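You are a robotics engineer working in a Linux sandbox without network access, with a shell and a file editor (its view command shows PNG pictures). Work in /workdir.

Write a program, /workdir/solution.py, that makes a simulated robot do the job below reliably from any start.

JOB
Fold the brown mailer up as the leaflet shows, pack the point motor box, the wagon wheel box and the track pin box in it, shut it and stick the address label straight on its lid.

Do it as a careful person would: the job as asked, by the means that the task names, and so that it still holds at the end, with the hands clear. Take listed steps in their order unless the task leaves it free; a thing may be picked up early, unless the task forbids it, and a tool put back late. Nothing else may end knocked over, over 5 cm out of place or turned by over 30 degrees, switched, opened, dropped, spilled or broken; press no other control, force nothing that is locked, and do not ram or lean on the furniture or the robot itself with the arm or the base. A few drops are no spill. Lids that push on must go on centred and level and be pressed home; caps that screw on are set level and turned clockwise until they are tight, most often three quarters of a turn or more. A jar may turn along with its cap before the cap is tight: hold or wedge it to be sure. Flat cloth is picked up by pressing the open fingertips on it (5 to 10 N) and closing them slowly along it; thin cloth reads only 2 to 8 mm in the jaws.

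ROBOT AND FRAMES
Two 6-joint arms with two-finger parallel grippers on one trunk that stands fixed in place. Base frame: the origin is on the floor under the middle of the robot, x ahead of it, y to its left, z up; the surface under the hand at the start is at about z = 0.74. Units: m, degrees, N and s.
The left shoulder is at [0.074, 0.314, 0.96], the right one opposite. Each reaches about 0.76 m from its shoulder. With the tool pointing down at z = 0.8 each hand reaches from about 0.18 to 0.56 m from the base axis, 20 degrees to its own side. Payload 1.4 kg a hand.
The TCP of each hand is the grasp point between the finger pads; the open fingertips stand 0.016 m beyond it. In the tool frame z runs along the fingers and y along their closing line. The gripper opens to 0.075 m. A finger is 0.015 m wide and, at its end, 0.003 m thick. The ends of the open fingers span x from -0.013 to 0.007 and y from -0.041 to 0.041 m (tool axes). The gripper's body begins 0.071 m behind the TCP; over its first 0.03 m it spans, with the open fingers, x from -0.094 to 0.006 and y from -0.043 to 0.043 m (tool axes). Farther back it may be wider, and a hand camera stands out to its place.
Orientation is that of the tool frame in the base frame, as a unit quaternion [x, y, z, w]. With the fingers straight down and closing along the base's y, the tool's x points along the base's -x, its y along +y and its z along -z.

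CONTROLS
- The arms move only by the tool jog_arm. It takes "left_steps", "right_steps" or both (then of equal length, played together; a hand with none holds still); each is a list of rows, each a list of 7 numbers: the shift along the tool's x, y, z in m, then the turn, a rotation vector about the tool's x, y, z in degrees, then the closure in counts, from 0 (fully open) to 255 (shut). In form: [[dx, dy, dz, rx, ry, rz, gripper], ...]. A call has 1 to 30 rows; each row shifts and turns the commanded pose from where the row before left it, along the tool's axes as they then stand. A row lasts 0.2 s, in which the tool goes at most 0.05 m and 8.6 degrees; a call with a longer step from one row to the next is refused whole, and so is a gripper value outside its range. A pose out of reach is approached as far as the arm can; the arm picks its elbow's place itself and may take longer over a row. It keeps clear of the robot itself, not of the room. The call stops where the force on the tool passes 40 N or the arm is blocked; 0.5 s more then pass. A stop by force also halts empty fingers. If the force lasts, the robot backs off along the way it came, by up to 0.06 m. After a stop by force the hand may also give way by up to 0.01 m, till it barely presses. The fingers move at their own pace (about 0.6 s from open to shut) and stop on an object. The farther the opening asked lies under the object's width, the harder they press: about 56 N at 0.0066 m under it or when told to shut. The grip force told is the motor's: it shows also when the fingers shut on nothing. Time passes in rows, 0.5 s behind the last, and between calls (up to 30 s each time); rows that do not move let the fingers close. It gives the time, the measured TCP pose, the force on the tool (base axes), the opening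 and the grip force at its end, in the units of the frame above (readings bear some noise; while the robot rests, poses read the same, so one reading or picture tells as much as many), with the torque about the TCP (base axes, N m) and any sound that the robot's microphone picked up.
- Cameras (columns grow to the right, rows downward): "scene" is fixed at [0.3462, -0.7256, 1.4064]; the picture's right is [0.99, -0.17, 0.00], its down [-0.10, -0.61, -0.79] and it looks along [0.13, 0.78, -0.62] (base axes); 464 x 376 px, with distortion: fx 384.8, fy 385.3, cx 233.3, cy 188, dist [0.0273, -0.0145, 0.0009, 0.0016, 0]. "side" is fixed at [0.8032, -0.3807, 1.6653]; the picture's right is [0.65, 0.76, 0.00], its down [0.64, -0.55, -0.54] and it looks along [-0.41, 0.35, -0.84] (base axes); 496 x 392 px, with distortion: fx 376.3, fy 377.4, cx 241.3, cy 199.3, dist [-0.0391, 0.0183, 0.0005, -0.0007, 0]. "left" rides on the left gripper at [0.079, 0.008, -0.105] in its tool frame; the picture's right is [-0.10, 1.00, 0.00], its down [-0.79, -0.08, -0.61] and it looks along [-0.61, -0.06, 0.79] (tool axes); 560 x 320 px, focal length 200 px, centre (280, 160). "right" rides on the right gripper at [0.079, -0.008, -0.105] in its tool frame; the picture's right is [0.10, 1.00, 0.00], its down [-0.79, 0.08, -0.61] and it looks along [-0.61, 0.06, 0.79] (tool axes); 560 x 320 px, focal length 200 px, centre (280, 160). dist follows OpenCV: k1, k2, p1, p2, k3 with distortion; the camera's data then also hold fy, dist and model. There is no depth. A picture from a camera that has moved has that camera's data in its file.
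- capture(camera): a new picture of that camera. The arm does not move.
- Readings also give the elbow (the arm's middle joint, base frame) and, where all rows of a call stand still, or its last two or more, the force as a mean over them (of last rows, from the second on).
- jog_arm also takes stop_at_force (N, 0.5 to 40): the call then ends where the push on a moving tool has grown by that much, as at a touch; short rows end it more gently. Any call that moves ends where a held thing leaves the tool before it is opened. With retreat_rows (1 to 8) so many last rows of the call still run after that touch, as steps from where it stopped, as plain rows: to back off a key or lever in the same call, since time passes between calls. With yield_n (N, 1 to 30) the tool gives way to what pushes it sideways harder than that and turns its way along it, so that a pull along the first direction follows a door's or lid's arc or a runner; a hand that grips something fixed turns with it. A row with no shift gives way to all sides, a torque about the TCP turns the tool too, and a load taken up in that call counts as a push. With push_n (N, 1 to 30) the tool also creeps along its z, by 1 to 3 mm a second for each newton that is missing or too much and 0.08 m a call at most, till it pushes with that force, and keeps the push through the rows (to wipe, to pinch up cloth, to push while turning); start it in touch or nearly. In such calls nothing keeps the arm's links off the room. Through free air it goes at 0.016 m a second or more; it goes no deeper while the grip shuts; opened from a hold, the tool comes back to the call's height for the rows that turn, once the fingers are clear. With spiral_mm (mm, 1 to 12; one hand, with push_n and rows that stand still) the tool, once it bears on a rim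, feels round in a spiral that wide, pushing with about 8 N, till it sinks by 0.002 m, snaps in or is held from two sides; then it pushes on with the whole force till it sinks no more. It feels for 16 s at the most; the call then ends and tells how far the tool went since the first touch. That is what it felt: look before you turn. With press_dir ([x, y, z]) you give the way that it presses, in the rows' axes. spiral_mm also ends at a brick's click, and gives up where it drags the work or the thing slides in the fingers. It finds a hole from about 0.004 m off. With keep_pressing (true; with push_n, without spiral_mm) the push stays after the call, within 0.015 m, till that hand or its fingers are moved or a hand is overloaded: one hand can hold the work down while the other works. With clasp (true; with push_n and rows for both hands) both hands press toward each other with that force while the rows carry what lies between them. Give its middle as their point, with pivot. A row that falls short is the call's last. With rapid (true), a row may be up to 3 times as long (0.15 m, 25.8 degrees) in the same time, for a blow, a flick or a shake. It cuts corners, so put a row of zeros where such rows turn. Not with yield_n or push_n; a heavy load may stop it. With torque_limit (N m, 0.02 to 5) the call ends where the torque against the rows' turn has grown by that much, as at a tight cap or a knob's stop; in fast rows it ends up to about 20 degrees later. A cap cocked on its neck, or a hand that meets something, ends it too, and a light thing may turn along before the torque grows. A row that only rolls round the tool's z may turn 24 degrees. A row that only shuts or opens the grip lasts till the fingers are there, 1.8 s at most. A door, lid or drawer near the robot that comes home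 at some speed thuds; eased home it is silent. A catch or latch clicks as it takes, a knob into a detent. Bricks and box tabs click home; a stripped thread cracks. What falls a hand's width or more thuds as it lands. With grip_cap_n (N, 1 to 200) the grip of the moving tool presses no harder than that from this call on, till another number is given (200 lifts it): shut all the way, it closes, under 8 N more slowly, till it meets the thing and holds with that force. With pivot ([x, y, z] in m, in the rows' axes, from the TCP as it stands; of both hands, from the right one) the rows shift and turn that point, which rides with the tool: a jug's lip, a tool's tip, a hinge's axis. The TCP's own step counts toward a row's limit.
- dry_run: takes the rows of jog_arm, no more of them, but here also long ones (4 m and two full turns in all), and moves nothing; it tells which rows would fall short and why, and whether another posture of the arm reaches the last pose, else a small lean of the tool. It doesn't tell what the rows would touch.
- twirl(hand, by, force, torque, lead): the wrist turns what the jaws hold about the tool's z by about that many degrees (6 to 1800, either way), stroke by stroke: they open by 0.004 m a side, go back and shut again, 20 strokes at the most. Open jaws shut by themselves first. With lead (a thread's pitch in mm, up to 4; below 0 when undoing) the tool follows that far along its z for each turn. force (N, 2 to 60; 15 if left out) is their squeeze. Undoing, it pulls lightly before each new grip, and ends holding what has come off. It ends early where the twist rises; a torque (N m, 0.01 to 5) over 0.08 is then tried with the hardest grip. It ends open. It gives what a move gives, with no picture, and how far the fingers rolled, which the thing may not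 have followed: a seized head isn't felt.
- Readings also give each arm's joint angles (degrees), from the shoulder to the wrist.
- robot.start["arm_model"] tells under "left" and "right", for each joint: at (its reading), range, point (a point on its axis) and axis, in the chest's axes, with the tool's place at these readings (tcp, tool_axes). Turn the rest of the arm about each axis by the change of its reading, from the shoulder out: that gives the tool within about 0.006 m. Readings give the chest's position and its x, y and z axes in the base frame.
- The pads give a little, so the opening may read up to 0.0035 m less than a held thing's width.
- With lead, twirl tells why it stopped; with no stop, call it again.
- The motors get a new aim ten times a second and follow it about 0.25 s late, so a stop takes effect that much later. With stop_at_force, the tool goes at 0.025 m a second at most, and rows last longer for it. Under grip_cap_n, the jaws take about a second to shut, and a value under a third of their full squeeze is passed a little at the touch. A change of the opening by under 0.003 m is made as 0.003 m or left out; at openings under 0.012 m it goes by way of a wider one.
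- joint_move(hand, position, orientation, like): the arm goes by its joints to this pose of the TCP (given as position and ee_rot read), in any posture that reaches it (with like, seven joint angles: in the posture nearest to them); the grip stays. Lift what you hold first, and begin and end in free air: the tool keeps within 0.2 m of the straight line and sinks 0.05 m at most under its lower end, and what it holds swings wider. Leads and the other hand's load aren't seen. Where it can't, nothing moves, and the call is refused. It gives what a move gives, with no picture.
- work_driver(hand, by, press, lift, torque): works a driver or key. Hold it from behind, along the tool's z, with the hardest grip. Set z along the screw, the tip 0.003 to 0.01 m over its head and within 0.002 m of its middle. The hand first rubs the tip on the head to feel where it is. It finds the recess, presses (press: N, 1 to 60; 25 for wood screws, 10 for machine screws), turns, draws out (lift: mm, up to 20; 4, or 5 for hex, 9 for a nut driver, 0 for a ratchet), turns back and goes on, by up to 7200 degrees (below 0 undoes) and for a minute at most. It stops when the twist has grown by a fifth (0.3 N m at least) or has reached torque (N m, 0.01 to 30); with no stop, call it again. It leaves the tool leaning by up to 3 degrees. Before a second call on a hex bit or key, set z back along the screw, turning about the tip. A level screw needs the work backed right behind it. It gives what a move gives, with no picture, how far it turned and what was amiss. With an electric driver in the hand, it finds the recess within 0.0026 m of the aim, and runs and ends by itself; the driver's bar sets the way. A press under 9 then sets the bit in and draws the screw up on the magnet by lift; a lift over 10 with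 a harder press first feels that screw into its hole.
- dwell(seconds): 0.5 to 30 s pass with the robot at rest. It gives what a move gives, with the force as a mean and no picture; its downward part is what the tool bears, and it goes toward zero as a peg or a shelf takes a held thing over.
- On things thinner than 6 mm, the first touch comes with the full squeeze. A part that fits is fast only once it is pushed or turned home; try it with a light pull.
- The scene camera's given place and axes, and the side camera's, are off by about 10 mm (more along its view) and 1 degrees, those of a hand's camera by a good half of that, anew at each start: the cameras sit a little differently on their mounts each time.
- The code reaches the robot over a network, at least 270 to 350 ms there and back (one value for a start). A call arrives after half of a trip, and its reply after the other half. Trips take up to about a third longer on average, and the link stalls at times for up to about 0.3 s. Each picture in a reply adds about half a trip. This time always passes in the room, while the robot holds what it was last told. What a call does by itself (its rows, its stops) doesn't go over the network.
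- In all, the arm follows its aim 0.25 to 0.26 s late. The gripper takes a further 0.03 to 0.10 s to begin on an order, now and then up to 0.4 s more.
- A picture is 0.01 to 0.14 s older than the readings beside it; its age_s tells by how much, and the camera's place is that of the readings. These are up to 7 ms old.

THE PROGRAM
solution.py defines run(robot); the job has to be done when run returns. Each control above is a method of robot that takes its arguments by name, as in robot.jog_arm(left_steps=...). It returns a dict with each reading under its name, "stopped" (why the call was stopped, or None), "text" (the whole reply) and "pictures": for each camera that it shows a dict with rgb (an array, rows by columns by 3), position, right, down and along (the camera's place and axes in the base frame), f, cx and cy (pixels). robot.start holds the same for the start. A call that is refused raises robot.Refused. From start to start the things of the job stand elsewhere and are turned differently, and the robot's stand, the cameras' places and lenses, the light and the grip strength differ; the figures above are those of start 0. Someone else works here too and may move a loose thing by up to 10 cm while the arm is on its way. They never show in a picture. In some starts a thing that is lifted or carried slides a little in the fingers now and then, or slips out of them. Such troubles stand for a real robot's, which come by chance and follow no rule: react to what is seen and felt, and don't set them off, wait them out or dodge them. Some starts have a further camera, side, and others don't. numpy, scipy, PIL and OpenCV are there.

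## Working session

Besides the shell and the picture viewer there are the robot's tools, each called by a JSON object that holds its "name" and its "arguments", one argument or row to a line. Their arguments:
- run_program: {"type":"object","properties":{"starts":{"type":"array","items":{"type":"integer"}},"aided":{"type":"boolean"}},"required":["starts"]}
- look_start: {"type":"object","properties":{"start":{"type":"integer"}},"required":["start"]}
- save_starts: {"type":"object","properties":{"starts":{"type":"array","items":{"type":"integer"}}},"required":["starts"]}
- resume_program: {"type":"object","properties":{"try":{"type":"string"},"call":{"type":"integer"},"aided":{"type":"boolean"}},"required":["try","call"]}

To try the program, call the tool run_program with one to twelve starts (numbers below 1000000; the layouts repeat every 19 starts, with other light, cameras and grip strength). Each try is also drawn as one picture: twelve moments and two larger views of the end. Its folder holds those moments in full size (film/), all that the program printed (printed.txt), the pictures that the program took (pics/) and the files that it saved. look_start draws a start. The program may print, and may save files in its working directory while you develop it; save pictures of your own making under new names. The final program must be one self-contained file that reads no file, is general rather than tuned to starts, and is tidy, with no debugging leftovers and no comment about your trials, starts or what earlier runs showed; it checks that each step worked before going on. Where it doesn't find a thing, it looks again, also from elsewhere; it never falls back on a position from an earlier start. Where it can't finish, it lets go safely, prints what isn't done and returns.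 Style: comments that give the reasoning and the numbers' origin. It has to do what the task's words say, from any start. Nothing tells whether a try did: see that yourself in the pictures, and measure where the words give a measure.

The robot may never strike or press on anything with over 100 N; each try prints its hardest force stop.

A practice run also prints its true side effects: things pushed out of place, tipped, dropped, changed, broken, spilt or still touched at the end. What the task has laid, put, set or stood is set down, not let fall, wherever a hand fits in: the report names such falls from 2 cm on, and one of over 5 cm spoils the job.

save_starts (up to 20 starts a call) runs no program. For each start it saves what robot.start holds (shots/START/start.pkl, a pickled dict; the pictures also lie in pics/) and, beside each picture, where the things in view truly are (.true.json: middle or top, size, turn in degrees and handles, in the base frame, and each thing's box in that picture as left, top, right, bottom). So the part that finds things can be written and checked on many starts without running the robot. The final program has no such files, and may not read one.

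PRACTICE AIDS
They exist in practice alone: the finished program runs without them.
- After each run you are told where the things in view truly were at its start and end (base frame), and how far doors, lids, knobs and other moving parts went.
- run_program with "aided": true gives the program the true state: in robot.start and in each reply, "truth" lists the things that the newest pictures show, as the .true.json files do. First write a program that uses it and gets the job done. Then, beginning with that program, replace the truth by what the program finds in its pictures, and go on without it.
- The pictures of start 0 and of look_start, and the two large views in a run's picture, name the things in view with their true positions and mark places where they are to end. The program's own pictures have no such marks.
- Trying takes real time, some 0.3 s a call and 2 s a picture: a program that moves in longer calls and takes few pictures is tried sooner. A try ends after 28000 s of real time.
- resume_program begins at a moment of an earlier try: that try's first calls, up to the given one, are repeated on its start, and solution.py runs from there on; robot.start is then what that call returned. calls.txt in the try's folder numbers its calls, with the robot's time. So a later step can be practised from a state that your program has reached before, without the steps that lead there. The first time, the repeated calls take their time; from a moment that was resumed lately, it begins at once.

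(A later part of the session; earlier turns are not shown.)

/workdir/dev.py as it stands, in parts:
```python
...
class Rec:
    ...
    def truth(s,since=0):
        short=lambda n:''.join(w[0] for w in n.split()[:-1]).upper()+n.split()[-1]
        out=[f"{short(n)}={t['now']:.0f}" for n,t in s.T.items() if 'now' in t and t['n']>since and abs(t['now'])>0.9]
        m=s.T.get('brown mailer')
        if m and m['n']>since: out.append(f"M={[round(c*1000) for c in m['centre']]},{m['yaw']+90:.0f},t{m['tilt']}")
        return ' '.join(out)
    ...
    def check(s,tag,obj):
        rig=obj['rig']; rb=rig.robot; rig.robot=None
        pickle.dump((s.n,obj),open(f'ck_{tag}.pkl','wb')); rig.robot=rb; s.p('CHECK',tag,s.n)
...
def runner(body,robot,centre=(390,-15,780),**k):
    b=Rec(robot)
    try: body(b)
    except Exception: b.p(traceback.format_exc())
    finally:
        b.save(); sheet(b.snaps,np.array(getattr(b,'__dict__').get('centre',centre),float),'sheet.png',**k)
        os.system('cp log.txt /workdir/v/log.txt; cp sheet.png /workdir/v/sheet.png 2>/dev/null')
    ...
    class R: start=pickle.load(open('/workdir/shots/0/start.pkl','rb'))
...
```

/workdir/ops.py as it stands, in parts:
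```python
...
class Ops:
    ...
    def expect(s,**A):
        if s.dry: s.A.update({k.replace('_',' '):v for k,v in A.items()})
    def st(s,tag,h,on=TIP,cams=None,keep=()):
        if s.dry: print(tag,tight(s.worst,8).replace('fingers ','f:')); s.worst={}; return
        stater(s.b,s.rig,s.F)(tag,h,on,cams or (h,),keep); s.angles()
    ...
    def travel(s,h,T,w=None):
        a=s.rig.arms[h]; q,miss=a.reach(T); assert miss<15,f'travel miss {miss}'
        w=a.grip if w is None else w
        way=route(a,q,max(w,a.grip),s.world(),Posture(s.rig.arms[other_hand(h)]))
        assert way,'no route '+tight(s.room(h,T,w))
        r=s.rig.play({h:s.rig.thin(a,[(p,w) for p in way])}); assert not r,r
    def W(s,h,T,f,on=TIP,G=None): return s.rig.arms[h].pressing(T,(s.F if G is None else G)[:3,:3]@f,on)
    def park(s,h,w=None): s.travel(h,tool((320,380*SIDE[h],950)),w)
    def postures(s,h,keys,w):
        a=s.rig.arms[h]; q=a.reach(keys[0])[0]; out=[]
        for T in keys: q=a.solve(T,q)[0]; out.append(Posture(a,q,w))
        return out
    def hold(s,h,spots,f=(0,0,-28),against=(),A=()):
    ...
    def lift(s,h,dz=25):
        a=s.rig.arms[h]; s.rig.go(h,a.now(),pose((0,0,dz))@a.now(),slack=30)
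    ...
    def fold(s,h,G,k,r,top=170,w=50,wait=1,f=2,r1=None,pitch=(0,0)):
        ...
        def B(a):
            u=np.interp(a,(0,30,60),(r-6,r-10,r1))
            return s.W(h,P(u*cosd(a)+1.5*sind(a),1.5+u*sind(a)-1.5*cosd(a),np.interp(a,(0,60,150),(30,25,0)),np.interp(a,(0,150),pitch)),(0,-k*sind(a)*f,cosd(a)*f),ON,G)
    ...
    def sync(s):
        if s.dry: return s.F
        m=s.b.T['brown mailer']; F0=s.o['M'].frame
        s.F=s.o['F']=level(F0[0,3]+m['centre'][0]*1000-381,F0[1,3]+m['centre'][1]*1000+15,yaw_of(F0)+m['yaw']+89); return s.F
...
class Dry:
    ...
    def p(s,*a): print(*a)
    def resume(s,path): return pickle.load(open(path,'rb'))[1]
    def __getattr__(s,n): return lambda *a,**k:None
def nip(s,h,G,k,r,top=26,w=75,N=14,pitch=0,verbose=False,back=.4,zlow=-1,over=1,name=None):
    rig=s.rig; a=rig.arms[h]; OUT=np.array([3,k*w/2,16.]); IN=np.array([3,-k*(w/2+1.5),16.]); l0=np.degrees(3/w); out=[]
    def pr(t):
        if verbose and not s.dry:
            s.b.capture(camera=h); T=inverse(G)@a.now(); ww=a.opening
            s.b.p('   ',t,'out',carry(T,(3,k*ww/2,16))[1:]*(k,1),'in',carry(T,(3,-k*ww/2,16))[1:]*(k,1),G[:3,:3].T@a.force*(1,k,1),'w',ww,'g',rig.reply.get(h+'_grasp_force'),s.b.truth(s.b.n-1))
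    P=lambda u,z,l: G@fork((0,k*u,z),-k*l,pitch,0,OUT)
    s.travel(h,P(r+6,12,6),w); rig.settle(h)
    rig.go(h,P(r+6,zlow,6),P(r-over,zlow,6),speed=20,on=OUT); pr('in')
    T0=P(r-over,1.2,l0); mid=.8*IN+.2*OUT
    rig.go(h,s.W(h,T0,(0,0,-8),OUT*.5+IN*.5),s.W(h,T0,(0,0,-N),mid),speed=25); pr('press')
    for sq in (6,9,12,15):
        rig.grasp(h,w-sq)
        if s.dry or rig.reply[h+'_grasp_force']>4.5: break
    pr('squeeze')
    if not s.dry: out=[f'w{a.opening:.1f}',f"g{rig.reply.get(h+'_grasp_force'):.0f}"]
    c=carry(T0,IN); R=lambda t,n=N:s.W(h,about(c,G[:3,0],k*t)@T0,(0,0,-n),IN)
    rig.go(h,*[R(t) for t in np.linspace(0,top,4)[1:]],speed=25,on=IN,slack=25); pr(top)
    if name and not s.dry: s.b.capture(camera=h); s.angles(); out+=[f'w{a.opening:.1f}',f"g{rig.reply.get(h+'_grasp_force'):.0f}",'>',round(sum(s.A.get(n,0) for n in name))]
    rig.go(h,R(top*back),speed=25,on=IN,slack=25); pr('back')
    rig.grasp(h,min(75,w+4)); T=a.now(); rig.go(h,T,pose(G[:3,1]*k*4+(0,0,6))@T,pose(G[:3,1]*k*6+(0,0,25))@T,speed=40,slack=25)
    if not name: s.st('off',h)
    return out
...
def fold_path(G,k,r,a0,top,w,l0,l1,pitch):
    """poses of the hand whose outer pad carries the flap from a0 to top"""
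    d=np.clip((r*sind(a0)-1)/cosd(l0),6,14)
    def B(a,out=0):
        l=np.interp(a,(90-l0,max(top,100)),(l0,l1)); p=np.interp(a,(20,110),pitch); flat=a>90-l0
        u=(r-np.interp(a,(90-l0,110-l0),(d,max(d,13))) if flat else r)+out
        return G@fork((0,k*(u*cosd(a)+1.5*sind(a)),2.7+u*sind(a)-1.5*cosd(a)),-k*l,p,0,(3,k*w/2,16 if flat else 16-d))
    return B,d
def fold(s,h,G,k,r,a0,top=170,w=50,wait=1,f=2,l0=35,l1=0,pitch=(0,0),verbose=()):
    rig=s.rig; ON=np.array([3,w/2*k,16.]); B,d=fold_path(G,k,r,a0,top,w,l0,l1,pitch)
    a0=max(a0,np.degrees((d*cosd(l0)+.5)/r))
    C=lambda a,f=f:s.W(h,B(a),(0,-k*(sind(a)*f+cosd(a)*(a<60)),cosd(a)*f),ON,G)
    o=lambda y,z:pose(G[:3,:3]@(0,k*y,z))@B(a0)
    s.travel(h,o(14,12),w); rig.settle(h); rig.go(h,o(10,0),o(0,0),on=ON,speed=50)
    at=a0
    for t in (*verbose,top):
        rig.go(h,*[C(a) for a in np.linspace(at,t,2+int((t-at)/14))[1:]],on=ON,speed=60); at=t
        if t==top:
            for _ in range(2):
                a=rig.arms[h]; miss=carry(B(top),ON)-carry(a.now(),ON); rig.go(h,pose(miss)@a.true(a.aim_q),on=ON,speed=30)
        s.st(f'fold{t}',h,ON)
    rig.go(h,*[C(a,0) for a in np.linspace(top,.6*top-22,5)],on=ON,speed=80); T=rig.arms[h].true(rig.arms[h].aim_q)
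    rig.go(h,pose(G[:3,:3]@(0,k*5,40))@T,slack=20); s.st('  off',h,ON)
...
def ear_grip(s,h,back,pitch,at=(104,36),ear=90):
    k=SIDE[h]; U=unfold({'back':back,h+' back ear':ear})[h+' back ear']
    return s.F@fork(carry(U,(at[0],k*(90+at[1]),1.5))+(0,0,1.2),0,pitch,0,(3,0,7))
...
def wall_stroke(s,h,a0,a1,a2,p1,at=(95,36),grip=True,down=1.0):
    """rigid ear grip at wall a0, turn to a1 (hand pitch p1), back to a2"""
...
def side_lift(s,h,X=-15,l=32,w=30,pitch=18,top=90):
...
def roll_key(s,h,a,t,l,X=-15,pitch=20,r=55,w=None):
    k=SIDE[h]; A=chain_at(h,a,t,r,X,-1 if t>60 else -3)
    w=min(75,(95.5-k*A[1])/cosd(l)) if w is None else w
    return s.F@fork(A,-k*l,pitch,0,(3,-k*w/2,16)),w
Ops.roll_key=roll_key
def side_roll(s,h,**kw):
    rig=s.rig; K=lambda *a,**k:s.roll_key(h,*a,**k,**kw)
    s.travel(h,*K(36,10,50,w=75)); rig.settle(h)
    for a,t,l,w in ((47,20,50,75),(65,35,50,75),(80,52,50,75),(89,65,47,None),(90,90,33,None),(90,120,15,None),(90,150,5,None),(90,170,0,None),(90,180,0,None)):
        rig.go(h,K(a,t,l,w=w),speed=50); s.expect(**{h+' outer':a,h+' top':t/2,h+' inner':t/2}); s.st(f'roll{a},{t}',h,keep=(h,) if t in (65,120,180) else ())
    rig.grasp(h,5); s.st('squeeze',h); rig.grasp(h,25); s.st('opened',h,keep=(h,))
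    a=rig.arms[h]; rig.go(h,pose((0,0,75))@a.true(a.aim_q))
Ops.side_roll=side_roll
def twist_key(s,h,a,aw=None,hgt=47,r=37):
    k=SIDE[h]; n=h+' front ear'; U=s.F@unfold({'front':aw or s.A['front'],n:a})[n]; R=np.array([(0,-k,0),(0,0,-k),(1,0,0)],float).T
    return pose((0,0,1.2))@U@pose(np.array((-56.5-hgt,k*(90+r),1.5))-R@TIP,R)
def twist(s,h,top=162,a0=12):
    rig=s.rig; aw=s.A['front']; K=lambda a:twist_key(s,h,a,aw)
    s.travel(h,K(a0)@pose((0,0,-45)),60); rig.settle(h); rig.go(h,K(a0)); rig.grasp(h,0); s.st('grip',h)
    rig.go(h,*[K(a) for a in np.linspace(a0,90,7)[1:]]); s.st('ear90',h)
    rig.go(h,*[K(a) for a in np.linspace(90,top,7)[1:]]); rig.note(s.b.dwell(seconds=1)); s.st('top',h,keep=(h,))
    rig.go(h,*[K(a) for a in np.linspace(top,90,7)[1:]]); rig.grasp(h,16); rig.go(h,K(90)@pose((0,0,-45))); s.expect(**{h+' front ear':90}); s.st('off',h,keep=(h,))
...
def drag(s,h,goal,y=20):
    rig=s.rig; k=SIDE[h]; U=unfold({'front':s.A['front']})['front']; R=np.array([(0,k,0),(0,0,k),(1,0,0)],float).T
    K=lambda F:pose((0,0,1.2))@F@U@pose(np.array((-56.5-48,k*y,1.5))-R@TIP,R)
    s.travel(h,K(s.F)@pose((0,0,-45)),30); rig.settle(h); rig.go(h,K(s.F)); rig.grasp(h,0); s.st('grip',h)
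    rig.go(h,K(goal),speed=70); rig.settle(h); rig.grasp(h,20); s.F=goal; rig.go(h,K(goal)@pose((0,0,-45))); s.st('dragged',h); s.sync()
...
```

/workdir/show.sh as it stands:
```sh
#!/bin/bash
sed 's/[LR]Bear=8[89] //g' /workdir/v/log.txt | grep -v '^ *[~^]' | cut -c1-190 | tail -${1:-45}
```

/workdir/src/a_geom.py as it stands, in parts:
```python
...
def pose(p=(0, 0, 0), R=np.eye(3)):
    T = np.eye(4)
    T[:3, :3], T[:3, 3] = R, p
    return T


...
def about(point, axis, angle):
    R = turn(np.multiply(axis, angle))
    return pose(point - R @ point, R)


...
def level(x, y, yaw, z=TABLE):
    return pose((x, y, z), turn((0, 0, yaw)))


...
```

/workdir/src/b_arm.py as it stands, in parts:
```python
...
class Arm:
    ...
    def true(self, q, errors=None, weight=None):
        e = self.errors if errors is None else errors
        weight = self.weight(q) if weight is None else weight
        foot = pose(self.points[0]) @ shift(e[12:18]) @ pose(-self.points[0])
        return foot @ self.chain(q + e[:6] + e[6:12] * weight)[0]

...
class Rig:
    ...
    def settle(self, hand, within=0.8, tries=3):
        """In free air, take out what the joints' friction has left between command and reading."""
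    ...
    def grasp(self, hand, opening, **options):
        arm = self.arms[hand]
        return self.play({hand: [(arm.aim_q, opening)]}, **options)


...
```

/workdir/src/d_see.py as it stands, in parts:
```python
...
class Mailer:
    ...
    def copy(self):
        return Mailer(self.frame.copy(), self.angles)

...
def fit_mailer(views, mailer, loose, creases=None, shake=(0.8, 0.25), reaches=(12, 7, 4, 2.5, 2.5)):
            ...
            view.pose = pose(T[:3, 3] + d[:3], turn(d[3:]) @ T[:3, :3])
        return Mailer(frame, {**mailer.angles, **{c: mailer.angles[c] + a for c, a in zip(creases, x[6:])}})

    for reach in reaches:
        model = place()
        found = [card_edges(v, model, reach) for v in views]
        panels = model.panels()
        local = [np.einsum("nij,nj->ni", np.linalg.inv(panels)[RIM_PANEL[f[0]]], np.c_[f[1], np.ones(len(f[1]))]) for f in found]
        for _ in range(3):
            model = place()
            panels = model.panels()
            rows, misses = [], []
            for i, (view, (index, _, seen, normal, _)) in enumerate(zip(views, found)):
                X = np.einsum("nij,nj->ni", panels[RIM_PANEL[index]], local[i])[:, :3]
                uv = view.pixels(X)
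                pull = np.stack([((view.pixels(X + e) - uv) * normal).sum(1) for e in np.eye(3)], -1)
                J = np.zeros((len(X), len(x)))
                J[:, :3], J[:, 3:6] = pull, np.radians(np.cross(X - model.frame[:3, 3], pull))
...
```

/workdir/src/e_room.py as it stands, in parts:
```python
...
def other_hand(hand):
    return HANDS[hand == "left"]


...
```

View /workdir/v/sheet.png

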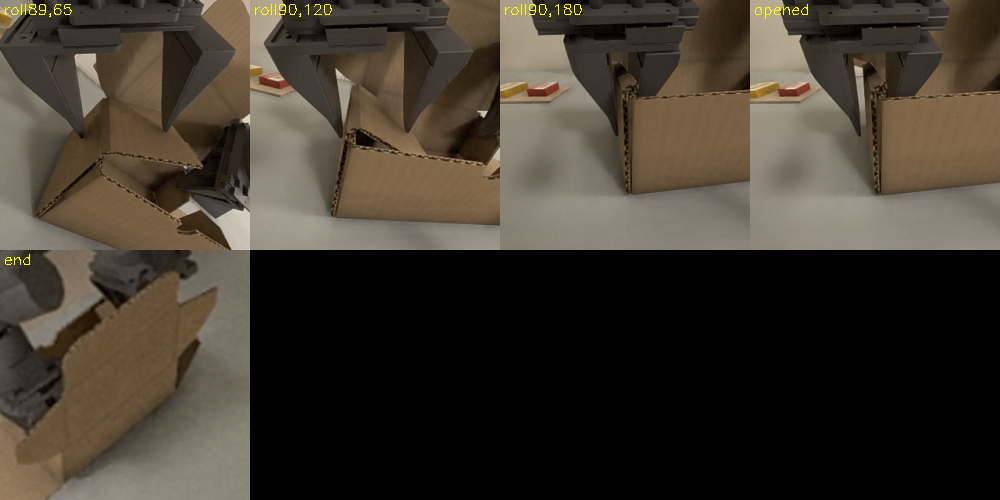

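```bash
cd /workdir
cat > solution.py <<'E'
import sys; sys.path.insert(0,'/workdir')
from ops import *
def body(b):
    o=b.resume('/workdir/runs/052_start0/ck_lifted.pkl'); s=Ops(b,o); rig=s.rig; F=s.F; h='left'; a=rig.arms[h]
    K=lambda *a,**k:s.roll_key(h,*a,**k,pitch=25,X=-13)
    s.travel(h,*K(36,10,50,w=75)); rig.settle(h)
    rig.go(h,*[K(a,t,l,w=w) for a,t,l,w in ((47,20,50,75),(65,35,50,75),(80,52,50,75),(89,65,47,None),(90,90,33,None),(90,120,15,None),(90,150,5,None),(90,170,0,None),(90,180,0,None))],speed=50)
    s.st('rolled',h); b.check('squeeze',o); rig.grasp(h,6); s.st('squeeze',h); T=a.true(a.aim_q)
    for dz in (2,4,6,9):
        rig.go(h,pose((0,0,-dz))@T); s.st(f'down{dz}',h); b.p(rig.reply['left_grasp_force'])
    rig.grasp(h,0); s.st('shut',h); rig.go(h,T); rig.grasp(h,40); s.st('open',h,keep=(h,))
def run(robot): runner(body,robot,centre=(360,15,780),size=250,span=300)
if __name__=='__main__': body(Dry())
E
python3 solution.py | tail -3
```

```text
0.1
shut f:left front ear=-2 f:left back ear=1 f:left outer=7 f:floor=7
open f:left front ear=-2 f:left back ear=3 f:left wing=7 f:lid=8
```

{"name": "resume_program", "arguments": {
  "try": "052_start0",
  "call": 367,
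  "aided": true
}}

```text
start 0: the program ran to its end; ended at 607 s after 21 calls; force stops 0; side effects: parcel right back ear is still touched; parcel left inner is still touched; picture: runs/053_start0/film.png
truly, at the start (base frame, m): brown mailer middle [0.381, -0.015, 0.741], turned -89.0 degrees; point motor box middle [0.573, 0.393, 0.754], turned -5.0 degrees; brown mailer inside top [0.385, -0.015, 0.743], turned -89.0 degrees; wagon wheel box middle [0.565, 0.311, 0.754], turned -5.0 degrees; track pin box middle [0.557, 0.229, 0.754], turned -5.0 degrees; address label middle [0.507, -0.368, 0.815], turned -97.0 degrees; brown mailer right front ear middle [0.291, -0.131, 0.741], turned to -0.0 degrees (shut 90.0, open 0.0); brown mailer front wall middle [0.288, -0.016, 0.741], turned to 0.0 degrees (shut 90.0, open 0.0); brown mailer right outer wall middle [0.382, -0.145, 0.741], turned to -0.0 degrees (shut 90.0, open 0.0); brown mailer right wall top middle [0.383, -0.185, 0.741], turned to 0.0 degrees (shut 90.0, open 0.0); brown mailer right inner wall middle [0.383, -0.224, 0.741], turned to 0.0 degrees (shut 90.0, open 0.0); brown mailer right back ear middle [0.474, -0.13, 0.741], turned to 0.0 degrees (shut 90.0, open 0.0); brown mailer back wall middle [0.474, -0.014, 0.741], turned to -0.0 degrees (shut 90.0, open 0.0); brown mailer left front ear middle [0.288, 0.099, 0.741], turned to -0.0 degrees (shut 90.0, open 0.0); brown mailer left outer wall middle [0.38, 0.115, 0.741], turned to -0.0 degrees (shut 90.0, open 0.0); brown mailer left back ear middle [0.472, 0.101, 0.741], turned to 0.0 degrees (shut 90.0, open 0.0)
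truly, at the end (base frame, m): brown mailer middle [0.352, -0.025, 0.741], turned -87.0 degrees; point motor box middle [0.573, 0.393, 0.754], turned -5.0 degrees; brown mailer inside top [0.356, -0.025, 0.743], turned -87.0 degrees; wagon wheel box middle [0.565, 0.311, 0.754], turned -5.0 degrees; track pin box middle [0.557, 0.229, 0.754], turned -5.0 degrees; address label middle [0.507, -0.368, 0.815], turned -97.0 degrees; brown mailer left outer wall middle [0.347, 0.069, 0.778], turned to 89.4 degrees (shut 90.0, open 0.0); brown mailer left inner wall middle [0.348, 0.053, 0.784], turned to 107.7 degrees (shut 90.0, open 0.0); brown mailer right back ear middle [0.388, -0.111, 0.777], turned to 93.8 degrees (shut 90.0, open 0.0); brown mailer left front ear middle [0.311, 0.063, 0.78], turned to 89.4 degrees (shut 90.0, open 0.0); brown mailer left wall top middle [0.347, 0.066, 0.817], turned to 55.9 degrees (shut 90.0, open 0.0); brown mailer left back ear middle [0.378, 0.067, 0.777], turned to 89.5 degrees (shut 90.0, open 0.0); brown mailer right front ear middle [0.321, -0.117, 0.78], turned to 90.2 degrees (shut 90.0, open 0.0); brown mailer right lid wing middle [0.415, -0.131, 0.869], turned to 0.1 degrees (shut 90.0, open 0.0); brown mailer right outer wall middle [0.36, -0.155, 0.742], turned to 0.0 degrees (shut 90.0, open 0.0); brown mailer back wall middle [0.409, -0.022, 0.778], turned to 90.0 degrees (shut 90.0, open 0.0)
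truly, parts that move: brown mailer right front ear turns from 90 (shut) to 0 (open) degrees: -0 at the start, -0 to 90.4 on the way, 90.2 at the end; brown mailer front wall turns from 90 (shut) to 0 (open) degrees: 0 at the start, 0 to 81.8 on the way, 81.3 at the end; brown mailer right outer wall turns from 90 (shut) to 0 (open) degrees: -0 at the start, -0.2 to 0.5 on the way, 0 at the end; brown mailer right wall top turns from 90 (shut) to 0 (open) degrees: 0 at the start, 0 to 0.5 on the way, 0.4 at the end; brown mailer right inner wall turns from 90 (shut) to 0 (open) degrees: 0 at the start, -0.1 to 0 on the way, -0.1 at the end; brown mailer right back ear turns from 90 (shut) to 0 (open) degrees: 0 at the start, 0 to 94.2 on the way, 93.8 at the end; brown mailer back wall turns from 90 (shut) to 0 (open) degrees: -0 at the start, -0 to 90.6 on the way, 90 at the end; brown mailer left front ear turns from 90 (shut) to 0 (open) degrees: -0 at the start, -0 to 90.5 on the way, 89.4 at the end
```

```bash
cd /workdir; ./show.sh
```

```text
[373] rolled [-8.5 88.8 23.4] [-0.5 -1.2  1.2] w12 LOwall=90 LIwall=115 RBear=94 LFear=90 LWtop=63 LBear=90 RFear=90 Bwall=90 M=[352, -25, 741],4,t0
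CHECK squeeze 373
[375] squeeze [-8.5 89.6 23.1] [ 0.1 -0.8  4.2] w8 LOwall=90 LIwall=116 RBear=94 LFear=90 LWtop=63 LBear=90 RFear=90 Bwall=90 M=[352, -26, 741],3,t0
[377] down2 [-8.8 89.4 22.8] [ 0.5 -0.6  7.8] w8 LOwall=90 LIwall=116 RBear=94 LFear=90 LWtop=63 LBear=90 RFear=90 Bwall=90 M=[352, -26, 741],3,t0
29.2
[379] down4 [-8.6 89.8 22.2] [-1.2  0.4 13.1] w8 LOwall=90 LIwall=116 RBear=94 LFear=90 LWtop=63 LBear=90 RFear=90 Bwall=90 M=[352, -26, 741],3,t0
29.2
[381] down6 [-8.9 89.6 21.5] [-2.6  1.7 20. ] w8 LOwall=90 LIwall=116 RBear=94 LFear=90 LWtop=63 LBear=90 RFear=90 Bwall=90 M=[352, -26, 741],3,t0
29.0
[383] down9 [-8.7 90.2 20.7] [-6.6  2.8 26.8] w8 LOwall=90 LIwall=116 RBear=94 LFear=90 LWtop=64 LBear=90 RFear=90 Bwall=90 M=[352, -26, 742],3,t0
29.4
[385] shut [-8.4 90.1 20.7] [-6.2  2.6 26.2] w8 LOwall=90 LIwall=116 RBear=94 LFear=90 LWtop=64 LBear=90 RFear=90 Bwall=90 M=[352, -26, 741],3,t0
[388] open [-6.7 89.3 23.2] [-0.2 -0.4  0.6] w40 LOwall=89 LIwall=108 RBear=94 LFear=89 LWtop=56 LBear=90 RFear=90 Bwall=90 M=[352, -25, 741],3,t0
```

```bash
cd /workdir
python3 - <<'E'
s=open('/workdir/ops.py').read()
s=s.replace("""    s.travel(h,K(a0)@pose((0,0,-45)),60); rig.settle(h); rig.go(h,K(a0)); rig.grasp(h,0); s.st('grip',h)""",
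"""    T=K(a0).copy(); T[:3,3]=twist_key(s,h,s.A.get(h+' front ear',0),aw,r=34)[:3,3]
    s.travel(h,T@pose((0,0,-45)),50); rig.settle(h); rig.go(h,T,(K(a0),12),speed=50); rig.grasp(h,0); s.st('grip',h)""")
s=s.replace("""            for _ in range(2):
                a=rig.arms[h]; miss""","""            for _ in range(3):
                a=rig.arms[h]; miss""")
a=s.index("def side_roll("); z=s.index("Ops.side_roll=")
s=s[:a]+'''def side_roll(s,h,pitch=25,X=-13):
    rig=s.rig; K=lambda *a,**k:s.roll_key(h,*a,**k,pitch=pitch,X=X)
    s.travel(h,*K(36,10,50,w=75)); rig.settle(h)
    rig.go(h,*[K(a,t,l,w=w) for a,t,l,w in ((47,20,50,75),(65,35,50,75),(80,52,50,75),(89,65,47,None),(90,90,33,None),(90,120,15,None),(90,150,5,None))],speed=50); s.st('150',h)
    rig.go(h,K(90,170,0),speed=30); s.st('170',h); rig.go(h,K(90,180,0),speed=30); s.st('180',h)
    s.expect(**{h+' outer':90,h+' top':90,h+' inner':90})
'''+s[z:]
open('/workdir/ops.py','w').write(s)
E
cat > solution.py <<'E'
import sys; sys.path.insert(0,'/workdir')
from ops import *
def body(b):
    o=b.resume('/workdir/runs/049_start0/ck_back.pkl'); s=Ops(b,o); rig=s.rig; F=s.F
    h='left'; s.nip(h,F@level(-56.5,25,-90,0),-1,72.6,top=30); s.expect(front=10); F=s.sync(); assert s.A['front']>4
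    G=F@level(-56.5,35,-90,0); s.park(h); args=dict(top=160,w=30,l0=28,l1=0,pitch=(10,36)); B,_=fold_path(G,-1,72.6,s.A['front'],**args)
    s.hold('right',[(10,-55),(25,-55),(25,-40)],(0,0,-24),s.postures(h,[B(a) for a in (60,110,150)],30),[{'front':120},{'front':150}])
    s.fold(h,G,-1,72.6,s.A['front'],f=2.5,**args); s.expect(front=89,left_front_ear=-36,right_front_ear=-36); F=s.sync(); b.check('front',o)
    for h in HANDS:
        g=other_hand(h); k=SIDE[h]
        for x in HANDS: s.lift(x); s.park(x)
        s.hold(g,[(0,-k*130)],(0,0,-22),s.postures(h,[twist_key(s,h,a) for a in (12,60,110,140,162)],30)); s.twist(h); F=s.sync()
    for x in HANDS: s.lift(x); s.park(x)
    s.drag('left',level(345,-15,0)); F=s.F; b.check('ears',o)
    h='left'; s.nip(h,F@level(-15,173.1,0,0),1,71,top=26); F=s.sync()
    g='right'; at=(110,28); a0=s.A['back']; s.travel(g,s.ear_grip(g,a0,46-91+a0,at)@pose((0,0,-35)),20); s.wall_stroke(g,a0,91,None,46,at); s.expect(back=90); F=s.sync()
    s.side_lift(h,pitch=24); F=s.sync(); b.check('lifted',o)
    s.side_roll(h); b.check('squeeze',o); rig.grasp(h,7); s.st('squeeze',h); rig.grasp(h,40); s.st('open',h,keep=(h,))
def run(robot): runner(body,robot,centre=(360,15,780),size=250,span=300)
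if __name__=='__main__': body(Dry())
E
python3 solution.py | cut -c1-150 | head -12
```

```text
off f:front=-2 f:floor=-1
hold right 2.1268857377211248 25 -40 15 15 0 fingers front=3 other=7 fingers right back ear=9 right back ear=10 front=15 right front ear=15 fingers ri
fold160 f:right back ear=-4 other arm=-2 f:floor=-1 f:front=-1 right back ear=0 left back ear=8
  off other arm=-2
hold right 20.229367974754837 0 -130 5 40 0 other=22
grip f:right back ear=-4 f:right outer=-2 f:right top=-2 f:left front ear=-1 f:floor=-1 right back ear=0 f:right inner=1 other arm=3
ear90 
top f:front=3
off f:front=6
hold left 19.99915153208576 0 130 5 40 30 other=22
grip f:right outer=-2 f:right top=-2 f:left outer=-1 f:right front ear=-1 f:left top=-1 f:right inner=1 f:left inner=2
ear90 
```

{"name": "resume_program", "arguments": {
  "try": "049_start0",
  "call": 236,
  "aided": true
}}

```text
start 0: the program ran to its end; ended at 596 s after 143 calls; force stops 0; side effects: parcel right back ear is still touched; picture: runs/054_start0/film.png
truly, at the start (base frame, m): brown mailer middle [0.381, -0.015, 0.741], turned -89.0 degrees; point motor box middle [0.573, 0.393, 0.754], turned -5.0 degrees; brown mailer inside top [0.385, -0.015, 0.743], turned -89.0 degrees; wagon wheel box middle [0.565, 0.311, 0.754], turned -5.0 degrees; track pin box middle [0.557, 0.229, 0.754], turned -5.0 degrees; address label middle [0.507, -0.368, 0.815], turned -97.0 degrees; brown mailer right front ear middle [0.291, -0.131, 0.741], turned to -0.0 degrees (shut 90.0, open 0.0); brown mailer front wall middle [0.288, -0.016, 0.741], turned to 0.0 degrees (shut 90.0, open 0.0); brown mailer right outer wall middle [0.382, -0.145, 0.741], turned to -0.0 degrees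 (shut 90.0, open 0.0); brown mailer right wall top middle [0.383, -0.185, 0.741], turned to 0.0 degrees (shut 90.0, open 0.0); brown mailer right inner wall middle [0.383, -0.224, 0.741], turned to 0.0 degrees (shut 90.0, open 0.0); brown mailer right back ear middle [0.474, -0.13, 0.741], turned to 0.0 degrees (shut 90.0, open 0.0); brown mailer back wall middle [0.474, -0.014, 0.741], turned to -0.0 degrees (shut 90.0, open 0.0); brown mailer left front ear middle [0.288, 0.099, 0.741], turned to -0.0 degrees (shut 90.0, open 0.0); brown mailer left outer wall middle [0.38, 0.115, 0.741], turned to -0.0 degrees (shut 90.0, open 0.0); brown mailer left back ear middle [0.472, 0.101, 0.741], turned to 0.0 degrees (shut 90.0, open 0.0)
truly, at the end (base frame, m): brown mailer middle [0.348, -0.021, 0.742], turned -89.0 degrees; point motor box middle [0.573, 0.393, 0.754], turned -5.0 degrees; wagon wheel box middle [0.565, 0.311, 0.754], turned -5.0 degrees; track pin box middle [0.557, 0.229, 0.754], turned -5.0 degrees; address label middle [0.507, -0.368, 0.815], turned -97.0 degrees; brown mailer left front ear middle [0.314, 0.068, 0.778], turned to 90.7 degrees (shut 90.0, open 0.0); brown mailer right back ear middle [0.381, -0.111, 0.778], turned to 89.6 degrees (shut 90.0, open 0.0); brown mailer left back ear middle [0.379, 0.069, 0.778], turned to 90.3 degrees (shut 90.0, open 0.0); brown mailer left outer wall middle [0.347, 0.109, 0.742], turned to 0.2 degrees (shut 90.0, open 0.0); brown mailer right front ear middle [0.316, -0.112, 0.778], turned to 89.4 degrees (shut 90.0, open 0.0); brown mailer right outer wall middle [0.35, -0.151, 0.742], turned to 0.1 degrees (shut 90.0, open 0.0); brown mailer right lid wing middle [0.408, -0.13, 0.87], turned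 to 0.1 degrees (shut 90.0, open 0.0); brown mailer left wall top middle [0.347, 0.149, 0.742], turned to -0.0 degrees (shut 90.0, open 0.0); brown mailer front wall middle [0.29, -0.022, 0.778], turned to 87.0 degrees (shut 90.0, open 0.0); brown mailer back wall middle [0.405, -0.021, 0.779], turned to 88.8 degrees (shut 90.0, open 0.0); brown mailer right wall top middle [0.35, -0.191, 0.742], turned to 0.4 degrees (shut 90.0, open 0.0)
truly, parts that move: brown mailer right front ear turns from 90 (shut) to 0 (open) degrees: -0 at the start, -61.5 to 160.6 on the way, 89.4 at the end; brown mailer front wall turns from 90 (shut) to 0 (open) degrees: 0 at the start, 0 to 156.3 on the way, 87 at the end; brown mailer right outer wall turns from 90 (shut) to 0 (open) degrees: -0 at the start, -0 to 0.6 on the way, 0.1 at the end; brown mailer right wall top turns from 90 (shut) to 0 (open) degrees: 0 at the start, -0.1 to 0.5 on the way, 0.4 at the end; brown mailer right inner wall turns from 90 (shut) to 0 (open) degrees: 0 at the start, 0 to 0 on the way, -0 at the end; brown mailer right back ear turns from 90 (shut) to 0 (open) degrees: 0 at the start, 0 to 89.8 on the way, 89.6 at the end; brown mailer back wall turns from 90 (shut) to 0 (open) degrees: -0 at the start, -0 to 92.4 on the way, 88.8 at the end; brown mailer left front ear turns from 90 (shut) to 0 (open) degrees: -0 at the start, -61.5 to 161.9 on the way, 90.7 at the end
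```

```bash
cd /workdir; ./show.sh
```

```text
[248] off [-100.    30.1   36.1] [ 0.4  0.1 -0.9] w75 Fwall=6 Bwall=38 M=[426, -14, 741],1,t0
hold right 2.1 25 -40 15 15 0 fingers front=3 other=7 fingers right back ear=10 right back ear=11 front=15 right front ear=15 fingers right front ear=16 fingers back=19
[264] fold160 [-2.8 33.9 24.7] [-4.9  7.6 22.9] w30 Fwall=156 LFear=-62 RFear=-62 Bwall=38 M=[430, -12, 741],-2,t0
[267]   off [-80.6  34.8 101.4] [ 0.  -0.9 -1.1] w30 Fwall=88 LFear=-30 RFear=-30 Bwall=38 M=[430, -12, 741],-2,t0
CHECK front 267
hold right 19.0 0 -130 5 40 0 other=21
[280] grip [-51.1 126.4  50.1] [ 0.  -0.1  1.6] w2 LFear=13 RFear=-30 M=[430, -12, 741],-2,t0
[282] ear90 [-22.3  89.3  51.9] [ 2.1 -1.1  3.7] w2 Fwall=89 LFear=90 RFear=-30 M=[430, -12, 741],-2,t0
[285] top [-46.7  55.4  51. ] [ 1.  -1.5  3.8] w2 Fwall=89 LFear=162 RFear=-30 M=[430, -12, 741],-2,t0
[289] off [-23.5  91.7  94.1] [ 2.4 -1.1  1.2] w16 Fwall=89 LFear=91 RFear=-30 M=[430, -11, 741],-2,t0
hold left 22.6 0 130 -5 40 30 other=25
[305] grip [ -49.5 -126.5   53.4] [-0.3 -0.2  1.6] w2 LFear=91 RFear=11 M=[430, -11, 741],-2,t0
[307] ear90 [-21.3 -91.   54.9] [ 1.9 -0.8  0.5] w2 Fwall=89 LFear=91 RFear=88 M=[430, -11, 742],-2,t0
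[310] top [-45.3 -57.   54.1] [ 1.  -0.3  5.2] w2 Fwall=90 LFear=91 RFear=161 M=[430, -11, 741],-2,t0
[314] off [-21.1 -90.1  96.6] [-0.9 -0.9  0. ] w16 Fwall=89 LFear=91 RFear=90 M=[430, -11, 741],-2,t0
[323] grip [-60.3  20.7  50.2] [-0.1  0.5  0.4] w2 Fwall=89 LFear=91 RFear=90 Bwall=38 M=[428, -13, 742],-3,t0
[330] dragged [-59.7  20.8  93.2] [-0.1 -0.2 -1.7] w20 Fwall=88 LFear=91 RFear=90 Bwall=37 M=[349, -15, 742],0,t0
CHECK ears 330
[343] off [-15.1 214.1  34.9] [ 1.6  0.4 -0.9] w75 Fwall=88 LFear=90 Bwall=37 M=[350, -20, 742],1,t0
[350] grip [ 80.6 -91.   55.6] [ 1.7  1.2 -0.1] w2 LFear=90 RFear=90 Bwall=37 RBear=90 M=[350, -21, 743],1,t1
[353] back91 [ 25.5 -90.5  53.8] [ 0.3 -0.1  0.7] w2 Fwall=88 RFear=90 Bwall=89 M=[349, -20, 742],0,t0
[358] under [-15.7 213.1  52.7] [ 0.1 -0.1 -1.7] w30 Fwall=88 RFear=89 Bwall=89 M=[349, -22, 742],0,t0
[360] pinch [-16.3 199.8  60.6] [ 0.6  0.3 -0.8] w0 Fwall=88 RFear=89 Bwall=89 M=[349, -22, 742],0,t0
[363] raised [-18.1  77.7 131.1] [-1.5  1.2  0.4] w0 LFear=90 RFear=89 Bwall=89 RBear=90 M=[349, -21, 742],0,t0
[367] free [-30.8 174.9 138.9] [ 0.2 -0.4 -0.2] w25 Fwall=88 RFear=89 Bwall=89 RBear=90 M=[349, -21, 742],0,t0
CHECK lifted 367
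[371] 150 [-14.3  74.6  30.5] [-0.7  1.5  0.5] w38 Fwall=87 LFear=91 RFear=89 Bwall=89 RBear=90 M=[348, -21, 742],0,t0
[373] 170 [-14.1  83.3  23.9] [-0.4  0.3 -0.3] w21 Fwall=87 LFear=91 RFear=89 LBear=90 Bwall=89 RBear=90 M=[348, -21, 742],0,t0
[375] 180 [-14.9  87.6  21.9] [ 0.3 -0.1  0. ] w11 Fwall=87 LFear=91 RFear=89 LBear=90 Bwall=89 RBear=90 M=[348, -21, 742],1,t0
CHECK squeeze 375
[377] squeeze [-15.2  88.4  21.5] [ 0.5 -0.2 -0.1] w6 Fwall=87 LFear=92 RFear=89 LBear=91 Bwall=89 RBear=90 M=[348, -21, 742],1,t0
[379] open [-14.4  88.   21.7] [-0.6  0.3  0.1] w40 Fwall=87 LFear=91 RFear=89 LBear=90 Bwall=89 RBear=90 M=[348, -21, 742],1,t0
```

```bash
cd /workdir
python3 - <<'E'
s=open('/workdir/ops.py').read()
s=s.replace("N=14,pitch=0,verbose","N=24,N1=14,pitch=0,verbose").replace("R=lambda t,n=N:s.W(h,about(c,G[:3,0],k*t)@T0,(0,0,-n),IN)","R=lambda t:s.W(h,about(c,G[:3,0],k*t)@T0,(0,0,-np.interp(t,(0,14),(N,N1))),IN)")
s=s.replace("""    rig.go(h,*[R(t) for t in np.linspace(0,top,4)[1:]],speed=25,on=IN,slack=25); pr(top)""","""    if verbose: rig.go(h,R(0),speed=25,on=IN,slack=25); pr(0); rig.go(h,R(6),speed=25,on=IN,slack=25); pr(6)
    rig.go(h,*[R(t) for t in np.linspace(0,top,4)[1:]],speed=25,on=IN,slack=25); pr(top)""")
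s=s.replace("s.b.truth(s.b.n-1))","np.array(rig.reply[h+'_moment'])*10,' '.join(x for x in s.b.truth(s.b.n-1).split() if 'ear' not in x and 'Bw' not in x))")
open('/workdir/ops.py','w').write(s)
E
cat > solution.py <<'E'
import sys; sys.path.insert(0,'/workdir')
from ops import *
def body(b):
    o=b.resume('/workdir/runs/054_start0/ck_ears.pkl'); s=Ops(b,o); rig=s.rig; F=s.F
    h='left'
    for N in (14,24,24):
        s.nip(h,F@level(-15,173.1,0,0),1,71,top=28,N=N,verbose=True); F=s.sync()
        if s.A.get('left inner',0)+s.A.get('left top',0)>5: break
    g='right'; at=(110,28); a0=s.A['back']; s.travel(g,s.ear_grip(g,a0,46-91+a0,at)@pose((0,0,-35)),20); s.wall_stroke(g,a0,91,None,46,at); s.expect(back=90); F=s.sync()
    s.side_lift(h,pitch=24); F=s.sync(); b.check('lifted',o)
    s.side_roll(h); b.check('squeeze',o); rig.grasp(h,7); s.st('squeeze',h); rig.grasp(h,40); s.st('open',h,keep=(h,))
def run(robot): runner(body,robot,centre=(360,15,780),size=250,span=300)
if __name__=='__main__': body(Dry())
E
python3 solution.py | cut -c1-150 | tail -2
```

```text
squeeze f:left outer=-2 f:left inner=-1 f:left top=-0 f:left front ear=2 f:left back ear=3 f:lid=7 f:left wing=8
open f:left wing=7
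```

{"name": "resume_program", "arguments": {
  "try": "054_start0",
  "call": 330,
  "aided": true
}}

```text
start 0: the program ran to its end; ended at 595 s after 54 calls; force stops 0; side effects: parcel right back ear is still touched; parcel left back ear is still touched; parcel left side is still touched; parcel left roll is still touched; parcel left dust is still touched; parcel left inner is still touched; picture: runs/055_start0/film.png
truly, at the start (base frame, m): brown mailer middle [0.381, -0.015, 0.741], turned -89.0 degrees; point motor box middle [0.573, 0.393, 0.754], turned -5.0 degrees; brown mailer inside top [0.385, -0.015, 0.743], turned -89.0 degrees; wagon wheel box middle [0.565, 0.311, 0.754], turned -5.0 degrees; track pin box middle [0.557, 0.229, 0.754], turned -5.0 degrees; address label middle [0.507, -0.368, 0.815], turned -97.0 degrees; brown mailer right front ear middle [0.291, -0.131, 0.741], turned to -0.0 degrees (shut 90.0, open 0.0); brown mailer front wall middle [0.288, -0.016, 0.741], turned to 0.0 degrees (shut 90.0, open 0.0); brown mailer right outer wall middle [0.382, -0.145, 0.741], turned to -0.0 degrees (shut 90.0, open 0.0); brown mailer right wall top middle [0.383, -0.185, 0.741], turned to 0.0 degrees (shut 90.0, open 0.0); brown mailer right inner wall middle [0.383, -0.224, 0.741], turned to 0.0 degrees (shut 90.0, open 0.0); brown mailer right back ear middle [0.474, -0.13, 0.741], turned to 0.0 degrees (shut 90.0, open 0.0); brown mailer back wall middle [0.474, -0.014, 0.741], turned to -0.0 degrees (shut 90.0, open 0.0); brown mailer left front ear middle [0.288, 0.099, 0.741], turned to -0.0 degrees (shut 90.0, open 0.0); brown mailer left outer wall middle [0.38, 0.115, 0.741], turned to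 -0.0 degrees (shut 90.0, open 0.0); brown mailer left back ear middle [0.472, 0.101, 0.741], turned to 0.0 degrees (shut 90.0, open 0.0)
truly, at the end (base frame, m): brown mailer middle [0.348, -0.041, 0.742], turned -85.0 degrees; point motor box middle [0.573, 0.393, 0.754], turned -5.0 degrees; wagon wheel box middle [0.565, 0.311, 0.754], turned -5.0 degrees; track pin box middle [0.557, 0.229, 0.754], turned -5.0 degrees; address label middle [0.507, -0.368, 0.815], turned -97.0 degrees; brown mailer left outer wall middle [0.337, 0.077, 0.768], turned to 46.8 degrees (shut 90.0, open 0.0); brown mailer right back ear middle [0.387, -0.123, 0.777], turned to 100.7 degrees (shut 90.0, open 0.0); brown mailer left wall top middle [0.335, 0.102, 0.798], turned to 40.5 degrees (shut 90.0, open 0.0); brown mailer left front ear middle [0.307, 0.048, 0.777], turned to 84.8 degrees (shut 90.0, open 0.0); brown mailer left inner wall middle [0.337, 0.075, 0.825], turned to 52.5 degrees (shut 90.0, open 0.0); brown mailer left back ear middle [0.37, 0.053, 0.776], turned to 86.8 degrees (shut 90.0, open 0.0); brown mailer right front ear middle [0.324, -0.133, 0.778], turned to 89.4 degrees (shut 90.0, open 0.0); brown mailer right lid wing middle [0.414, -0.144, 0.869], turned to 0.1 degrees (shut 90.0, open 0.0); brown mailer right outer wall middle [0.36, -0.17, 0.742], turned to 0.2 degrees (shut 90.0, open 0.0); brown mailer back wall middle [0.404, -0.035, 0.778], turned to 90.9 degrees (shut 90.0, open 0.0); brown mailer left lid wing middle [0.392, 0.073, 0.869], turned to 3.1 degrees (shut 90.0, open 0.0)
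truly, parts that move: brown mailer right front ear turns from 90 (shut) to 0 (open) degrees: -0 at the start, -61.5 to 160.6 on the way, 89.4 at the end; brown mailer front wall turns from 90 (shut) to 0 (open) degrees: 0 at the start, 0 to 156.3 on the way, 87.9 at the end; brown mailer right outer wall turns from 90 (shut) to 0 (open) degrees: -0 at the start, -0 to 0.7 on the way, 0.2 at the end; brown mailer right wall top turns from 90 (shut) to 0 (open) degrees: 0 at the start, 0 to 0.5 on the way, 0.4 at the end; brown mailer right inner wall turns from 90 (shut) to 0 (open) degrees: 0 at the start, 0 to 0 on the way, -0 at the end; brown mailer right back ear turns from 90 (shut) to 0 (open) degrees: 0 at the start, 0 to 100.8 on the way, 100.7 at the end; brown mailer back wall turns from 90 (shut) to 0 (open) degrees: -0 at the start, -0 to 90.9 on the way, 90.9 at the end; brown mailer left front ear turns from 90 (shut) to 0 (open) degrees: -0 at the start, -61.5 to 161.9 on the way, 84.8 at the end
```

```bash
cd /workdir; ./show.sh
```

```text
    in out [74.9  0.3] in [0.4 6.5] [-0.3  2.5  4. ] w 74.7 g 1.0 [ 1.8  0.  -0.2] Fwall=88 M=[349, -15, 742],0,t0
    press out [75.2  0.8] in [1.  2.2] [ 0.1  2.8 13. ] w 74.2 g 0.0 [-4.3 -0.3  0.5] Fwall=88 M=[349, -15, 742],0,t0
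    squeeze out [72.2  0.6] in [1.5 2.1] [ 2.2  2.9 14.4] w 70.7 g 8.3 [-4.8  0.6  0.7] Fwall=88 M=[349, -14, 742],0,t0
    0 out [72.4  0.8] in [1.7 2.1] [ 1.3  4.2 13.3] w 70.7 g 8.1 [-4.6  0.1  0.6] Fwall=88 M=[349, -14, 742],0,t0
    6 out [72.1  8.1] in [1.8 2.8] [ 0.1  2.9 10.2] w 70.5 g 7.4 [-3.3 -0.4  0.8] LIwall=6 Fwall=88 M=[349, -14, 742],0,t0
    28 out [62.5 35.4] in [-0.1  4.2] [-1.1  2.   8.9] w 70.0 g 4.3 [-2.8 -0.6  1.3] LIwall=19 LWtop=10 Fwall=88 M=[349, -14, 741],0,t0
    back out [70.3 15.5] in [1.1 2.9] [ 1.4  0.6 13.2] w 70.3 g 4.8 [-4.5  0.   0.1] LIwall=12 Fwall=88 M=[349, -14, 742],0,t0
[349] off [-17.6 216.2  34.1] [-0.5 -0.5 -0.5] w75 LIwall=5 LFear=91 Fwall=88 Bwall=37 M=[350, -16, 742],1,t0
[354] grip [ 82.5 -89.3  57.7] [0.2 0.2 0.7] w2 LIwall=5 LFear=90 Bwall=37 RBear=90 RFear=90 M=[350, -16, 743],0,t1
[357] back91 [ 29.8 -88.9  57.1] [-0.6  0.6  2.9] w2 LIwall=5 LFear=90 Bwall=90 RBear=91 RFear=90 M=[352, -15, 742],1,t0
[361] under [-16.7 214.4  50.8] [-0.5  3.  -1.4] w31 LIwall=18 LWtop=13 LOwall=10 Fwall=88 Bwall=90 RBear=92 RFear=90 M=[352, -19, 741],1,t0
[363] pinch [-16.5 199.   60.6] [-0.6  1.4  0.7] w2 LIwall=30 LWtop=21 LOwall=6 Fwall=88 Bwall=90 RBear=92 RFear=90 M=[352, -18, 741],1,t0
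[366] raised [-19.6  87.1 133.3] [0.3 3.8 4. ] w2 LIwall=18 LWtop=14 LOwall=77 Bwall=89 RBear=94 RFear=90 M=[353, -19, 744],3,t2
[370] free [-29.2 174.1 139.4] [ 0.5  0.  -0.9] w25 LIwall=13 LWtop=8 Bwall=90 RBear=94 RFear=90 M=[349, -19, 742],3,t1
CHECK lifted 370
[376] 150 [-16.9 100.4  30.2] [-2.5 11.6  9.9] w53 LIwall=56 LWtop=36 LOwall=48 LFear=85 LBear=87 LLwing=2 Bwall=91 RBear=99 RFear=90 M=[348, -35, 742],5,t0
[378] 170 [-17.2  96.4  29. ] [-8.  18.8 24.8] w53 LIwall=55 LWtop=38 LOwall=47 LFear=85 LBear=87 LLwing=3 Bwall=91 RBear=101 RFear=89 M=[348, -41, 741],5,t0
[380] 180 [-16.8  97.1  28.5] [-3.4  6.2 28.8] w53 LIwall=53 LWtop=40 LOwall=47 LFear=85 LBear=87 LLwing=3 Bwall=91 RBear=101 RFear=89 M=[348, -41, 742],5,t0
CHECK squeeze 380
[382] squeeze [-16.8  97.2  28.4] [-4.3  8.  28.7] w53 LIwall=53 LWtop=40 LOwall=47 LFear=85 LBear=87 LLwing=3 Bwall=91 RBear=101 RFear=89 M=[348, -41, 742],5,t0
[384] open [-16.8  97.1  28.4] [-4.5  9.  28.8] w53 LIwall=52 LWtop=40 LOwall=47 LFear=85 LBear=87 LLwing=3 Bwall=91 RBear=101 RFear=89 M=[348, -41, 742],5,t0
```

```bash
cd /workdir
python3 - <<'E'
s=open('/workdir/ops.py').read()
a=s.index("def side_roll("); z=s.index("Ops.side_roll=")
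s=s[:a]+'''def side_roll(s,h,pitch=25,X=-13):
    rig=s.rig; K=lambda a,t,l,r=52,w=None:s.roll_key(h,a,t,l,r=r,w=w,pitch=pitch,X=X)
    s.travel(h,*K(27,14,48,30,45)); rig.settle(h)
    rig.go(h,K(45,20,50,26,60),K(65,22,50,26,75),K(85,25,50,30,75),speed=50); s.st('85',h)
    rig.go(h,K(90,45,50,40,75),K(90,70,42,46),K(90,95,30,50),speed=50); s.st('95',h)
    rig.go(h,K(90,120,15),K(90,150,5),speed=50); s.st('150',h)
    rig.go(h,K(90,170,0),speed=30); s.st('170',h); rig.go(h,K(90,180,0),speed=30); s.st('180',h)
    s.expect(**{h+' outer':90,h+' top':90,h+' inner':90})
'''+s[z:]
open('/workdir/ops.py','w').write(s)
E
cat > solution.py <<'E'
import sys; sys.path.insert(0,'/workdir')
from ops import *
def body(b):
    o=b.resume('/workdir/runs/055_start0/ck_lifted.pkl'); s=Ops(b,o); rig=s.rig; F=s.F; h='left'; s.A['left outer']=40
    s.side_roll(h); b.check('squeeze',o); rig.grasp(h,7); s.st('squeeze',h); rig.grasp(h,40); s.st('open',h,keep=(h,))
def run(robot): runner(body,robot,centre=(360,15,780),size=250,span=300)
if __name__=='__main__': body(Dry())
E
python3 solution.py | cut -c1-150
```

```text
85 f:left inner=-4 left inner=-2 f:left top=-1 f:left outer=-0 stand=2
95 left inner=-12 f:left inner=-6 f:left front ear=3 stand=4 f:left top=8
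150 f:left front ear=4 stand=6 f:left back ear=6 f:lid=7 f:left wing=8 f:tuck=8
170 f:left front ear=4 f:left back ear=5 stand=7 f:left wing=7 f:lid=8
180 f:left front ear=4 f:left back ear=4 stand=7
squeeze f:left outer=-2 f:left inner=-1 f:left top=-0 f:left front ear=2 f:left back ear=4 stand=7
open stand=7 f:left wing=8
```

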